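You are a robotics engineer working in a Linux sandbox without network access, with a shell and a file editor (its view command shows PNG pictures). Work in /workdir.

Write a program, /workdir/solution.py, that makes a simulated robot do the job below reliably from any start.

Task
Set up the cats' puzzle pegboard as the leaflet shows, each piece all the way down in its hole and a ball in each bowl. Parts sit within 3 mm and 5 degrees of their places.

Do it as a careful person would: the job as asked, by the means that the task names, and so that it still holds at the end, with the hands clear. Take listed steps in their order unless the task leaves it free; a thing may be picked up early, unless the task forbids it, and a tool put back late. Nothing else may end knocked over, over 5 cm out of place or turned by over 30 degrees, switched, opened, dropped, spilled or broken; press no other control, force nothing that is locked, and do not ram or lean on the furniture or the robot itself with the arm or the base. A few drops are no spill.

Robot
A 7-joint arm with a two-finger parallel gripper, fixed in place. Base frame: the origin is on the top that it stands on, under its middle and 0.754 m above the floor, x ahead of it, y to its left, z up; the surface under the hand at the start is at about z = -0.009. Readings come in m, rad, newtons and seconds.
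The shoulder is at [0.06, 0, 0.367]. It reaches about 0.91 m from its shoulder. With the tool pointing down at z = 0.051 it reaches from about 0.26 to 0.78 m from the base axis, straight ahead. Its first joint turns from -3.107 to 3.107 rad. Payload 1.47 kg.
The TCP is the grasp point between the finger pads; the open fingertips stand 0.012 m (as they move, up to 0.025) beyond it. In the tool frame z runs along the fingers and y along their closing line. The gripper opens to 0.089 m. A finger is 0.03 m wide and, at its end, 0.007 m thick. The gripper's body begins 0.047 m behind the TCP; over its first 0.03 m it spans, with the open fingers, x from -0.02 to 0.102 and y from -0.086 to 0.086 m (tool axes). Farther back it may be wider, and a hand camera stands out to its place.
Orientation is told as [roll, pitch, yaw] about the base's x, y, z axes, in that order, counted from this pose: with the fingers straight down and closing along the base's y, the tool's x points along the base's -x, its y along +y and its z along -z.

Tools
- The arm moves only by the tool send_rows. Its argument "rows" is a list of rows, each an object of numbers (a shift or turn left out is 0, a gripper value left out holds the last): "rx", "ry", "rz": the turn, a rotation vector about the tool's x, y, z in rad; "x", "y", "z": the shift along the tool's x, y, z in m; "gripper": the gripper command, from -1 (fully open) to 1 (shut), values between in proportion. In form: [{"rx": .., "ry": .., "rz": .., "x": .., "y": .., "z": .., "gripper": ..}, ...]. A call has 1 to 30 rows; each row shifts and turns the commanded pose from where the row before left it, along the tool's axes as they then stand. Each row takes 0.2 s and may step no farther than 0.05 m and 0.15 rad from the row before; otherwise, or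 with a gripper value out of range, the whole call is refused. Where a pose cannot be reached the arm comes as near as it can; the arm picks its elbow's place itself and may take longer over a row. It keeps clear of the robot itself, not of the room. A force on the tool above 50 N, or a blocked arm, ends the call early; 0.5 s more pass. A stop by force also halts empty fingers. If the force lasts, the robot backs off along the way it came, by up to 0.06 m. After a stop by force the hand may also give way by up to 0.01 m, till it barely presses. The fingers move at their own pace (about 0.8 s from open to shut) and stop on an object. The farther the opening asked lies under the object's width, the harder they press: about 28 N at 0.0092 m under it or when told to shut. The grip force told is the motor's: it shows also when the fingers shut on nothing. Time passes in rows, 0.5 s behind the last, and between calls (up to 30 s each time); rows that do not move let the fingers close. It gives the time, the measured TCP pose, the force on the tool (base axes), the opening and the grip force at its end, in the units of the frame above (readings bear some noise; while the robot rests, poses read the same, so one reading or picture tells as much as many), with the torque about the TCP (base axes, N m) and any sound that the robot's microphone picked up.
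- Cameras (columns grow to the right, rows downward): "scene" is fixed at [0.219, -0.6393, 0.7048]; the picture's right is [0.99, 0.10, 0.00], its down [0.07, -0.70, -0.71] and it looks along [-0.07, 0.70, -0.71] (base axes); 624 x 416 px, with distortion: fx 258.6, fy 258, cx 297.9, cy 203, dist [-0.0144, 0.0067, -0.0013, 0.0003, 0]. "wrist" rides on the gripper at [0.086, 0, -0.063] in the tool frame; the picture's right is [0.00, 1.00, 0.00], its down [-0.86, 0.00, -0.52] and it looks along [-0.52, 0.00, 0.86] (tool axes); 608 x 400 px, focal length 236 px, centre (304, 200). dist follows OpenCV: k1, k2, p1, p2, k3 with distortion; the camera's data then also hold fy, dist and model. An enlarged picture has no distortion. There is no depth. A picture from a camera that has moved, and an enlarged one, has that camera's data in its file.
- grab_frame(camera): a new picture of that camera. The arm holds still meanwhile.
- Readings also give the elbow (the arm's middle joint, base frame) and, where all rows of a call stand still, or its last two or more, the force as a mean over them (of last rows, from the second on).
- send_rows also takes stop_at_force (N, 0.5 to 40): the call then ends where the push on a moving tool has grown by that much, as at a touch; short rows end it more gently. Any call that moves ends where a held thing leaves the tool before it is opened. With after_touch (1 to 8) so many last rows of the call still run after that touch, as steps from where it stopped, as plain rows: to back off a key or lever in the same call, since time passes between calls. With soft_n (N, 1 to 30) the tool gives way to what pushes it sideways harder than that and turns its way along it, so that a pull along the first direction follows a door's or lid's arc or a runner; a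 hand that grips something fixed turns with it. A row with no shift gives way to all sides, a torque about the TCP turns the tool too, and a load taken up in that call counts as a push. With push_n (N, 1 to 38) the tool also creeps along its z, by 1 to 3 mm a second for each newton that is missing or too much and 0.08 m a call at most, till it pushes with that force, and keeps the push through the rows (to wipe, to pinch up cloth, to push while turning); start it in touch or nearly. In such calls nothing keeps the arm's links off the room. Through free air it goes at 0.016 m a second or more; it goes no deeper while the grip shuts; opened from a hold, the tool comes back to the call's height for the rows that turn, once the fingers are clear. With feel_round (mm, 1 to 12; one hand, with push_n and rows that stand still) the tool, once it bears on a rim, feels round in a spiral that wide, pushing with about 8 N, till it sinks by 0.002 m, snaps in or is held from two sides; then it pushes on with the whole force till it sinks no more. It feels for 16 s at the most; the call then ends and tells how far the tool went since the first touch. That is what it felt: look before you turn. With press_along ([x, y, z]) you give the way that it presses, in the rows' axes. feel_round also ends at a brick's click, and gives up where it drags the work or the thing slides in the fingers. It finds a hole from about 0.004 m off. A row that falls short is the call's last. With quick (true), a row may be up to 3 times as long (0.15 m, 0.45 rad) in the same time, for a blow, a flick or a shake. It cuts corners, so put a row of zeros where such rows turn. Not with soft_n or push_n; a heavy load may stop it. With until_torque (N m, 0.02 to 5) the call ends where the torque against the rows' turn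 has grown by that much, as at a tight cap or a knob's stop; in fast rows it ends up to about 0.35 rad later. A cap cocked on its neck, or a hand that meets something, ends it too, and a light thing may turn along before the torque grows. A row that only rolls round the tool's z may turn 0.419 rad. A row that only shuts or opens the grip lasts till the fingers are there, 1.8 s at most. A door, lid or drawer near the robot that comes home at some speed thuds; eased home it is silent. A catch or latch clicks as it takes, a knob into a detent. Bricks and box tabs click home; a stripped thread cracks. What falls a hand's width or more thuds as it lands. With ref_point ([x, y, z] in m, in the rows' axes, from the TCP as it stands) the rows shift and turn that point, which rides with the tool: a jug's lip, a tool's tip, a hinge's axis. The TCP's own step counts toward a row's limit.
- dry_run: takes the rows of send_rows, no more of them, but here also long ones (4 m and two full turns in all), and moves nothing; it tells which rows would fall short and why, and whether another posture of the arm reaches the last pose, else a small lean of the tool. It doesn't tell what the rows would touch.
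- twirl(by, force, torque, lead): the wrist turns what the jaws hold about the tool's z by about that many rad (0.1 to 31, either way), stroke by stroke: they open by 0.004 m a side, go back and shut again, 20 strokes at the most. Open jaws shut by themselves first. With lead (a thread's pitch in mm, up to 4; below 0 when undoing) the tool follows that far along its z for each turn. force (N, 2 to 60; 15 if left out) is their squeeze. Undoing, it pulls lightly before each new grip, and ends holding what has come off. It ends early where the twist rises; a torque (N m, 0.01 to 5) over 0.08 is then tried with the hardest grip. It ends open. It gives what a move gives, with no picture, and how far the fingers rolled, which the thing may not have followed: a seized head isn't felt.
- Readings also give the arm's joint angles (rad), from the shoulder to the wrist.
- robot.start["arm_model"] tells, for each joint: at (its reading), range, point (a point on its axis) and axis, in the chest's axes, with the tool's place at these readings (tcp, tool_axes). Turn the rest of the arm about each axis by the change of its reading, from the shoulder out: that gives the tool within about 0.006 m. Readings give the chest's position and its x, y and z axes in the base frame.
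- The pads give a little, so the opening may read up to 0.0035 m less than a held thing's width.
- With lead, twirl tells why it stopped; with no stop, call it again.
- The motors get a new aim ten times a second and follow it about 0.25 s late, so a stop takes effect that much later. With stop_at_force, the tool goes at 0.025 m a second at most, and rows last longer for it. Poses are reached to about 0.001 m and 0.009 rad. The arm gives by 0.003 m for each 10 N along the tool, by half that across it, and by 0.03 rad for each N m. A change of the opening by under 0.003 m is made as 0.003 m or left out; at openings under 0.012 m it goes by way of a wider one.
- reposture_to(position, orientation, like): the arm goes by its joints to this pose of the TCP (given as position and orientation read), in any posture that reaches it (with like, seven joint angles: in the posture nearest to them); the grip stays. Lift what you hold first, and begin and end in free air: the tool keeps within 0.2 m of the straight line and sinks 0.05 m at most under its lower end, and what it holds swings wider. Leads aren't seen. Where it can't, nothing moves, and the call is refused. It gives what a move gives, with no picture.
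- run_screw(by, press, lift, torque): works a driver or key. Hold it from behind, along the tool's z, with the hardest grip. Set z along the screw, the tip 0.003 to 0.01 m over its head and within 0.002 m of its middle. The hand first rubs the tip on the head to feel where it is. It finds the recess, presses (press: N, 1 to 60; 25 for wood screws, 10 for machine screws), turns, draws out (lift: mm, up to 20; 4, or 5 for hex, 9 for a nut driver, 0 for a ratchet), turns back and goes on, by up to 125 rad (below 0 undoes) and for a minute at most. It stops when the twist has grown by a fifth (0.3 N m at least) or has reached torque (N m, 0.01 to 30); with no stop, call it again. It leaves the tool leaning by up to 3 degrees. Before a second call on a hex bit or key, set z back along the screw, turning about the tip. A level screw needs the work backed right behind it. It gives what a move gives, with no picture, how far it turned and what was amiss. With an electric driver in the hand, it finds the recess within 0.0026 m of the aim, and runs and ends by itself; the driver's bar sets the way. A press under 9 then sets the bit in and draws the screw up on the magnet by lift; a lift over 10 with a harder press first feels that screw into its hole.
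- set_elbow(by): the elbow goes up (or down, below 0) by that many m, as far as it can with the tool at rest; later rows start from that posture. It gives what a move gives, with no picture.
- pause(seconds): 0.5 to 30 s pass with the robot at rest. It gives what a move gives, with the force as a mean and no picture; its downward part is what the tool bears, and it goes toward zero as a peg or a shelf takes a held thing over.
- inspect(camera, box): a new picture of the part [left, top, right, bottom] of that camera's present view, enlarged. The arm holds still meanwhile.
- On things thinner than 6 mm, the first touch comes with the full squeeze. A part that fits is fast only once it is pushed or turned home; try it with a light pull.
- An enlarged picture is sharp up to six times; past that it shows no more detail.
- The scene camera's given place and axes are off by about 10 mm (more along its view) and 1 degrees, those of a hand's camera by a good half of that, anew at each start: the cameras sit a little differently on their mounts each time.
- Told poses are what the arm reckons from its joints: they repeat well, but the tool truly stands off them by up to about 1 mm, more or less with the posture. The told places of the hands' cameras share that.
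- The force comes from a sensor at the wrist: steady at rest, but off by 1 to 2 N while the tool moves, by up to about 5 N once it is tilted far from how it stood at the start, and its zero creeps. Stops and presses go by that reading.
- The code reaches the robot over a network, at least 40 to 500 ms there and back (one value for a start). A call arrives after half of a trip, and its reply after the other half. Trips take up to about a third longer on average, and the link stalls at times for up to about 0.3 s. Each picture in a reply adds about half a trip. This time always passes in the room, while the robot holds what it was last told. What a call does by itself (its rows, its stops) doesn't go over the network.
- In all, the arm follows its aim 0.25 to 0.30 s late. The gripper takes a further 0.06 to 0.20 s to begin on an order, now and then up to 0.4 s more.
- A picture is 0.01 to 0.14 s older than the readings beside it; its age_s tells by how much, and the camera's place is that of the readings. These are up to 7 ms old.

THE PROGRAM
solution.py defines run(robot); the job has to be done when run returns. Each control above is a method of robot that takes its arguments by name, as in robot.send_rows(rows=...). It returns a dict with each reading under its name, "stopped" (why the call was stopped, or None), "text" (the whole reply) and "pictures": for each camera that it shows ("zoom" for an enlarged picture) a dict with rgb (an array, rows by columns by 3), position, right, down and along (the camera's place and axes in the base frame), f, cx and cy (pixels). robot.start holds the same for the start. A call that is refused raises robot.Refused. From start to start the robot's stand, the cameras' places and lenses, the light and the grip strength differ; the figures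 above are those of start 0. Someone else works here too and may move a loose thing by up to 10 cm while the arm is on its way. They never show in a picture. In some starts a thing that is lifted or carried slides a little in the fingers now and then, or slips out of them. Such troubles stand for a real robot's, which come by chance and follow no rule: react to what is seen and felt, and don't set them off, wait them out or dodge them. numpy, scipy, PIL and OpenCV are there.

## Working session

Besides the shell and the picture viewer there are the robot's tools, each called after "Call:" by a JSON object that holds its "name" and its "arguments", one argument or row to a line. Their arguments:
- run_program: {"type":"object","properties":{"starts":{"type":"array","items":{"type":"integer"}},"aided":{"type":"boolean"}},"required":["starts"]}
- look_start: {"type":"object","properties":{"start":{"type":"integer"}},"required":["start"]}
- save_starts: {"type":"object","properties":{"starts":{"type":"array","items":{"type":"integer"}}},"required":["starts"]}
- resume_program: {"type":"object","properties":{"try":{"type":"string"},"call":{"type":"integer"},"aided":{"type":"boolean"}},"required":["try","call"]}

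Start 0 reads:
time_s: 0.0
position: [0.4041, 0.226, 0.3388]
orientation: [0.0, 0.0, 0.0]
wrist_force: [0.0, 0.0, 0.0]
wrist_torque: [0.0, 0.0, 0.0]
finger_gap: 0.0888
finger_force: 0.0
joint angles: [0.757, -0.202, -0.166, 2.22, -0.037, 1.121, -2.531]
elbow: [0.0601, -0.012, 0.664]
chest position: [-0.0002, 0.0, 0.367]
chest axes: [[1.0, 0.0, 0.0], [0.0, 1.0, 0.0], [0.0, 0.0, 1.0]]
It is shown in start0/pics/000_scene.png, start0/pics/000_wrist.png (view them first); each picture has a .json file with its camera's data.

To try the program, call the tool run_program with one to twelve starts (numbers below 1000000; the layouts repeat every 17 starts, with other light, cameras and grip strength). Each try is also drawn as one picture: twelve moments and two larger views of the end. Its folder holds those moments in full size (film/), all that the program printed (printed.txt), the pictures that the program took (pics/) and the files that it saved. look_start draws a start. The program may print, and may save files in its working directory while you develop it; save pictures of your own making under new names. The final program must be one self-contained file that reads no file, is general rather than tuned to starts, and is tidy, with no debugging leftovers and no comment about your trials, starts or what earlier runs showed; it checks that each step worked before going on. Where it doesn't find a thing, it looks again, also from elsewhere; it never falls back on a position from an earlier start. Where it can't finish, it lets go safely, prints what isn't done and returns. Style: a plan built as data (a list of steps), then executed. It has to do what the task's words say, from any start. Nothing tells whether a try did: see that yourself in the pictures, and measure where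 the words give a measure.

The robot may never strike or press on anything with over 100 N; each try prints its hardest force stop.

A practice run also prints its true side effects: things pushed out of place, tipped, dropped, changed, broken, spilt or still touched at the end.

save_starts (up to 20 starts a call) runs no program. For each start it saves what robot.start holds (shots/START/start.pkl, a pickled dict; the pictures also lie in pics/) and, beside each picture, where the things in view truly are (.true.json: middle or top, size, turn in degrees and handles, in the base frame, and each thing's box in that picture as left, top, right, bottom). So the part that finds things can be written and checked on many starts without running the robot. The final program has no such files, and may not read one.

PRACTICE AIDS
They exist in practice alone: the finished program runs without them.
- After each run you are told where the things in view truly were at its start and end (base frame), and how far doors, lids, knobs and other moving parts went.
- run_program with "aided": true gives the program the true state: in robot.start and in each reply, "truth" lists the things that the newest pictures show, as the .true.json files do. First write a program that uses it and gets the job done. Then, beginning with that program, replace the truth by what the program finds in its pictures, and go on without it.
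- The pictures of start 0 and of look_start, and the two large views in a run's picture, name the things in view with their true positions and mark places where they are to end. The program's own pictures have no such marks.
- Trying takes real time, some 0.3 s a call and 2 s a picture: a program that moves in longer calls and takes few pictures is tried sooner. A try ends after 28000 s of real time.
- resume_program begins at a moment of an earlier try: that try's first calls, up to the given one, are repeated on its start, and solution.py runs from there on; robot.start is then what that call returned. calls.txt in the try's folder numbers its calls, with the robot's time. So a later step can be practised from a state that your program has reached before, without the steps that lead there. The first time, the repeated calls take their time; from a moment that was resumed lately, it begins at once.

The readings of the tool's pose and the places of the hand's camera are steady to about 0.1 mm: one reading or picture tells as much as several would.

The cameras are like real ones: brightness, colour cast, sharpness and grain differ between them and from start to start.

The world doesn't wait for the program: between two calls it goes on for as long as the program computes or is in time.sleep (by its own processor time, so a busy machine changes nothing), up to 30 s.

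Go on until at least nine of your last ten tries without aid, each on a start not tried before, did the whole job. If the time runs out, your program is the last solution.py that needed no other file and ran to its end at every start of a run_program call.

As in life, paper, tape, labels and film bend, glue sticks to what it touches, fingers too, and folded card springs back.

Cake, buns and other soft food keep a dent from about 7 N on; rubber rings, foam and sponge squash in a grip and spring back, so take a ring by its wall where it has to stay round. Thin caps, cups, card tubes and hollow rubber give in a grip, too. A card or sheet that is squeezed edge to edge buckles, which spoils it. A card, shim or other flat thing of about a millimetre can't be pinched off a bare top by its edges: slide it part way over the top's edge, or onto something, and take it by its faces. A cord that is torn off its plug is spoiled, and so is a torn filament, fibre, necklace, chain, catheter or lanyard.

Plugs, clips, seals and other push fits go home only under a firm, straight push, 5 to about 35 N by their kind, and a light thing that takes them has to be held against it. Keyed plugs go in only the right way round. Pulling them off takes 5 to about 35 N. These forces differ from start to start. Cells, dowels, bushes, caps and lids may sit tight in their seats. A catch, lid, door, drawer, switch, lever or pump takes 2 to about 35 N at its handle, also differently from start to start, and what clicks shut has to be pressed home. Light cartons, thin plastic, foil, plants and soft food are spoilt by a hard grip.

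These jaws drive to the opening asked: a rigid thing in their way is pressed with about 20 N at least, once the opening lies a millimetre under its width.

```bash
cd /workdir; ls -laR . | head -50; cat start0/pics/*.json; nproc; free -g; python3 -V; pip list 2>/dev/null
```

```text
.:
total 16
drwxr-xr-x  4 agent agent 4096 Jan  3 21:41 .
drwxr-xr-x 22 root  root  4096 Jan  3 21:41 ..
drwxr-xr-x  2 agent agent 4096 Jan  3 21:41 pics
drwxr-xr-x  3 agent agent 4096 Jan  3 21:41 start0

./pics:
total 8
drwxr-xr-x 2 agent agent 4096 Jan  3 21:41 .
drwxr-xr-x 4 agent agent 4096 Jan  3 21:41 ..

./start0:
total 12
drwxr-xr-x 3 agent agent 4096 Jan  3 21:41 .
drwxr-xr-x 4 agent agent 4096 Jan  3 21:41 ..
drwxr-xr-x 2 agent agent 4096 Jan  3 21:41 pics

./start0/pics:
total 852
drwxr-xr-x 2 agent agent   4096 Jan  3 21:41 .
drwxr-xr-x 3 agent agent   4096 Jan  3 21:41 ..
-rw-r--r-- 1 agent agent    275 Jan  1  1970 000_scene.json
-rw-r--r-- 1 agent agent 416410 Jan  1  1970 000_scene.png
-rw-r--r-- 1 agent agent    195 Jan  1  1970 000_wrist.json
-rw-r--r-- 1 agent agent 437829 Jan  1  1970 000_wrist.png
{"position": [0.219, -0.6393, 0.7048], "right": [0.9949, 0.1006, 0.0], "down": [0.071, -0.7022, -0.7084], "along": [-0.0713, 0.7048, -0.7058], "f": 258.6, "cx": 297.9, "cy": 203.0, "fy": 258.0, "dist": [-0.0144, 0.0067, -0.0013, 0.0003, 0], "model": "radial", "age_s": 0.042}{"position": [0.3165, 0.2246, 0.4017], "right": [-0.0007, 1.0, 0.0006], "down": [0.8561, 0.0003, 0.5169], "along": [0.5169, 0.0009, -0.8561], "f": 236.4, "cx": 304.0, "cy": 200.0, "age_s": 0.046}2
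               total        used        free      shared  buff/cache   available
Mem:               3           0           3           0           0           3
Swap:              0           0           0
Python 3.13.15
```

View /workdir/start0/pics/000_scene.png

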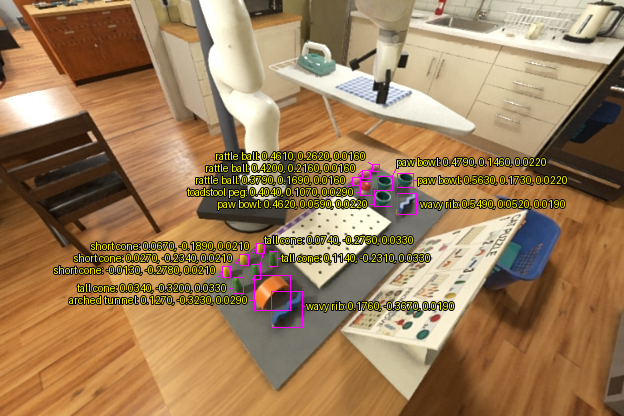

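View /workdir/start0/pics/000_wrist.png

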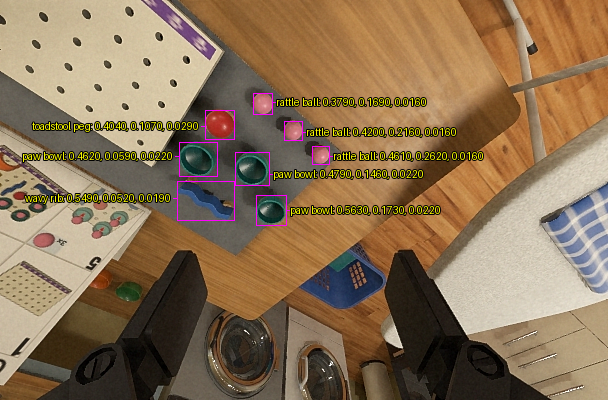

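Call:
{"name": "save_starts", "arguments": {
  "starts": [0,1,2,3,4,5,6,7,8,9,10,11,12,13,14,15,16]
}}

```text
shots/0: start.pkl, pics/000_scene.true.json, pics/000_wrist.true.json
shots/1: start.pkl, pics/000_scene.true.json, pics/000_wrist.true.json
shots/2: start.pkl, pics/000_scene.true.json, pics/000_wrist.true.json
shots/3: start.pkl, pics/000_scene.true.json, pics/000_wrist.true.json
shots/4: start.pkl, pics/000_scene.true.json, pics/000_wrist.true.json
shots/5: start.pkl, pics/000_scene.true.json, pics/000_wrist.true.json
shots/6: start.pkl, pics/000_scene.true.json, pics/000_wrist.true.json
shots/7: start.pkl, pics/000_scene.true.json, pics/000_wrist.true.json
shots/8: start.pkl, pics/000_scene.true.json, pics/000_wrist.true.json
shots/9: start.pkl, pics/000_scene.true.json, pics/000_wrist.true.json
shots/10: start.pkl, pics/000_scene.true.json, pics/000_wrist.true.json
shots/11: start.pkl, pics/000_scene.true.json, pics/000_wrist.true.json
shots/12: start.pkl, pics/000_scene.true.json, pics/000_wrist.true.json
shots/13: start.pkl, pics/000_scene.true.json, pics/000_wrist.true.json
shots/14: start.pkl, pics/000_scene.true.json, pics/000_wrist.true.json
shots/15: start.pkl, pics/000_scene.true.json, pics/000_wrist.true.json
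shots/16: start.pkl, pics/000_scene.true.json, pics/000_wrist.true.json
```

Call:
{"name": "look_start", "arguments": {
  "start": 1
}}

```text
time_s: 0.0
position: [-0.0385, -0.4352, 0.2799]
orientation: [0.0, 0.0, 0.0]
wrist_force: [0.0, 0.0, 0.0]
wrist_torque: [0.0, 0.0, 0.0]
finger_gap: 0.0888
finger_force: 0.0
joint angles: [-1.799, -0.023, 0.007, 2.21, 0.0, 0.955, 1.347]
elbow: [0.0501, -0.0438, 0.6611]
chest position: [0.0, -0.0, 0.3669]
chest axes: [[1.0, -0.0001, 0.0], [0.0001, 1.0, 0.0], [0.0, 0.0, 1.0]]
pictures: runs/002_start1/pics/000_scene.png, runs/002_start1/pics/000_wrist.png
```

```bash
cd /workdir; ls shots/0 shots/0/pics; cat shots/0/pics/000_scene.true.json; echo; python3 -c "
import pickle
d=pickle.load(open('shots/0/start.pkl','rb'))
for k,v in d.items():
    if k!='pictures': print(k,v)
for k,v in d['pictures'].items(): print(k,{a:(b if a!='rgb' else b.shape) for a,b in v.items()})
import cv2,scipy,numpy,PIL
print(cv2.__version__,scipy.__version__,numpy.__version__,PIL.__version__)
"; python3 -c "import torch"; python3 -c "import matplotlib"; python3 -c "import sklearn"; which gcc g++ cc
```

```text
shots/0:
pics
start.pkl

shots/0/pics:
000_scene.json
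000_scene.png
000_scene.true.json
000_wrist.json
000_wrist.png
000_wrist.true.json
{"time_s": 0.0, "things": [{"name": "wavy rib", "centre": [0.549, 0.052, 0.019], "size": [0.1, 0.02, 0.04], "yaw": -132.0, "tilt": 0, "foot_top_z": [-0.001, 0.039], "box": [397, 193, 416, 214]}, {"name": "wavy rib", "centre": [0.176, -0.367, 0.019], "size": [0.1, 0.02, 0.04], "yaw": -132.0, "tilt": 0, "foot_top_z": [-0.001, 0.039], "box": [271, 291, 302, 327]}, {"name": "short cone", "centre": [0.067, -0.189, 0.021], "size": [0.022, 0.022, 0.044], "yaw": -132.0, "tilt": 0, "foot_top_z": [-0.001, 0.043], "box": [256, 243, 264, 253]}, {"name": "short cone", "centre": [0.027, -0.234, 0.021], "size": [0.022, 0.022, 0.044], "yaw": -132.0, "tilt": 0, "foot_top_z": [-0.001, 0.043], "box": [239, 254, 248, 265]}, {"name": "short cone", "centre": [-0.013, -0.278, 0.021], "size": [0.022, 0.022, 0.044], "yaw": -132.0, "tilt": 0, "foot_top_z": [-0.001, 0.043], "box": [222, 266, 230, 277]}, {"name": "paw bowl", "centre": [0.462, 0.059, 0.022], "size": [0.054, 0.054, 0.046], "yaw": -132.0, "tilt": 0, "foot_top_z": [-0.001, 0.045], "box": [374, 190, 391, 206]}, {"name": "paw bowl", "centre": [0.479, 0.146, 0.022], "size": [0.054, 0.054, 0.046], "yaw": -132.0, "tilt": 0, "foot_top_z": [-0.001, 0.045], "box": [377, 176, 392, 190]}, {"name": "paw bowl", "centre": [0.563, 0.173, 0.022], "size": [0.054, 0.054, 0.046], "yaw": -132.0, "tilt": 0, "foot_top_z": [-0.001, 0.045], "box": [397, 173, 413, 187]}, {"name": "arched tunnel", "centre": [0.127, -0.323, 0.029], "size": [0.092, 0.04, 0.06], "yaw": -132.0, "tilt": 0, "foot_top_z": [-0.001, 0.059], "box": [254, 275, 290, 310]}, {"name": "tall cone", "centre": [0.114, -0.231, 0.033], "size": [0.022, 0.022, 0.068], "yaw": -132.0, "tilt": 0, "foot_top_z": [-0.001,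 0.067], "box": [269, 251, 277, 266]}, {"name": "tall cone", "centre": [0.074, -0.275, 0.033], "size": [0.022, 0.022, 0.068], "yaw": -132.0, "tilt": 0, "foot_top_z": [-0.001, 0.067], "box": [251, 264, 260, 279]}, {"name": "tall cone", "centre": [0.034, -0.32, 0.033], "size": [0.022, 0.022, 0.068], "yaw": -132.0, "tilt": 0, "foot_top_z": [-0.001, 0.067], "box": [233, 277, 243, 293]}, {"name": "toadstool peg", "centre": [0.404, 0.107, 0.029], "size": [0.04, 0.04, 0.06], "yaw": -132.0, "tilt": 0, "foot_top_z": [-0.001, 0.059], "box": [360, 181, 371, 195]}, {"name": "rattle ball", "centre": [0.379, 0.169, 0.016], "size": [0.03, 0.03, 0.03], "yaw": -132.0, "tilt": 0, "foot_top_z": [0.001, 0.031], "box": [352, 177, 360, 185]}, {"name": "rattle ball", "centre": [0.42, 0.216, 0.016], "size": [0.03, 0.03, 0.03], "yaw": -132.0, "tilt": 0, "foot_top_z": [0.001, 0.031], "box": [362, 170, 370, 178]}, {"name": "rattle ball", "centre": [0.461, 0.262, 0.016], "size": [0.03, 0.03, 0.03], "yaw": -132.0, "tilt": 0, "foot_top_z": [0.001, 0.031], "box": [372, 164, 379, 171]}]}
stopped None
text time_s: 0.0
position: [0.4041, 0.226, 0.3388]
orientation: [0.0, 0.0, 0.0]
wrist_force: [0.0, 0.0, 0.0]
wrist_torque: [0.0, 0.0, 0.0]
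finger_gap: 0.0888
finger_force: 0.0
joint angles: [0.757, -0.202, -0.166, 2.22, -0.037, 1.121, -2.531]
elbow: [0.0601, -0.012, 0.664]
chest position: [-0.0002, 0.0, 0.367]
chest axes: [[1.0, 0.0, 0.0], [0.0, 1.0, 0.0], [0.0, 0.0, 1.0]]
time_s 0.0
position [0.4041, 0.226, 0.3388]
orientation [0.0, 0.0, 0.0]
wrist_force [0.0, 0.0, 0.0]
wrist_torque [0.0, 0.0, 0.0]
finger_gap 0.0888
finger_force 0.0
joint angles [0.757, -0.202, -0.166, 2.22, -0.037, 1.121, -2.531]
elbow [0.0601, -0.012, 0.664]
chest position [-0.0002, 0.0, 0.367]
chest axes [[1.0, 0.0, 0.0], [0.0, 1.0, 0.0], [0.0, 0.0, 1.0]]
arm_model {'at': [0.75782, -0.20246, -0.16511, 2.22023, -0.03683, 1.12102, -2.52985], 'range': [[-3.05433, 3.05433], [-2.02458, 2.05949], [-3.05433, 3.05433], [-0.05236, 3.15905], [-3.05433, 3.05433], [-1.65806, 3.10669], [-3.05433, 3.05433]], 'point': [[0.06, 0.0, 0.0], [0.06, 0.0, 0.0], [0.0172, -0.0405, 0.287], [0.06, -0.0119, 0.2975], [0.3416, 0.1823, 0.2185], [0.3416, 0.1823, 0.2185], [0.4039, 0.226, 0.1215]], 'axis': [[0.0, 0.0, 1.0], [-0.6873, 0.7263, 0.0], [-0.1461, -0.1383, 0.9796], [-0.5611, 0.8271, 0.033], [0.7373, 0.5175, -0.4343], [-0.5746, 0.8184, -0.0002], [0.0005, 0.0001, -1.0]], 'slides': [False, False, False, False, False, False, False], 'tcp': [0.404, 0.226, -0.0283], 'tool_axes': [[-1.0, -0.0004, -0.0005], [-0.0004, 1.0, 0.0001], [0.0005, 0.0001, -1.0]]}
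scene {'position': array([ 0.219 , -0.6393,  0.7048]), 'right': array([0.9949, 0.1006, 0.    ]), 'down': array([ 0.071 , -0.7022, -0.7084]), 'along': array([-0.0713,  0.7048, -0.7058]), 'f': 258.6, 'cx': 297.9, 'cy': 203.0, 'fy': 258.0, 'dist': array([-0.0144,  0.0067, -0.0013,  0.0003,  0.    ]), 'model': 'radial', 'age_s': 0.042, 'rgb': (416, 624, 3)}
wrist {'position': array([0.3165, 0.2246, 0.4017]), 'right': array([-7.e-04,  1.e+00,  6.e-04]), 'down': array([8.561e-01, 3.000e-04, 5.169e-01]), 'along': array([ 0.5169,  0.0009, -0.8561]), 'f': 236.4, 'cx': 304.0, 'cy': 200.0, 'age_s': 0.046, 'rgb': (400, 608, 3)}
4.12.0 1.16.1 2.3.5 12.3.0Traceback (most recent call last):
  File "<string>", line 1, in <module>
    import torch
ModuleNotFoundError: No module named 'torch'
Traceback (most recent call last):
  File "<string>", line 1, in <module>
    import matplotlib
ModuleNotFoundError: No module named 'matplotlib'
Traceback (most recent call last):
  File "<string>", line 1, in <module>
    import sklearn
ModuleNotFoundError: No module named 'sklearn'
which: no gcc in (/usr/local/sbin:/usr/local/bin:/usr/sbin:/usr/bin:/sbin:/bin)
which: no g++ in (/usr/local/sbin:/usr/local/bin:/usr/sbin:/usr/bin:/sbin:/bin)
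which: no cc in (/usr/local/sbin:/usr/local/bin:/usr/sbin:/usr/bin:/sbin:/bin)
```

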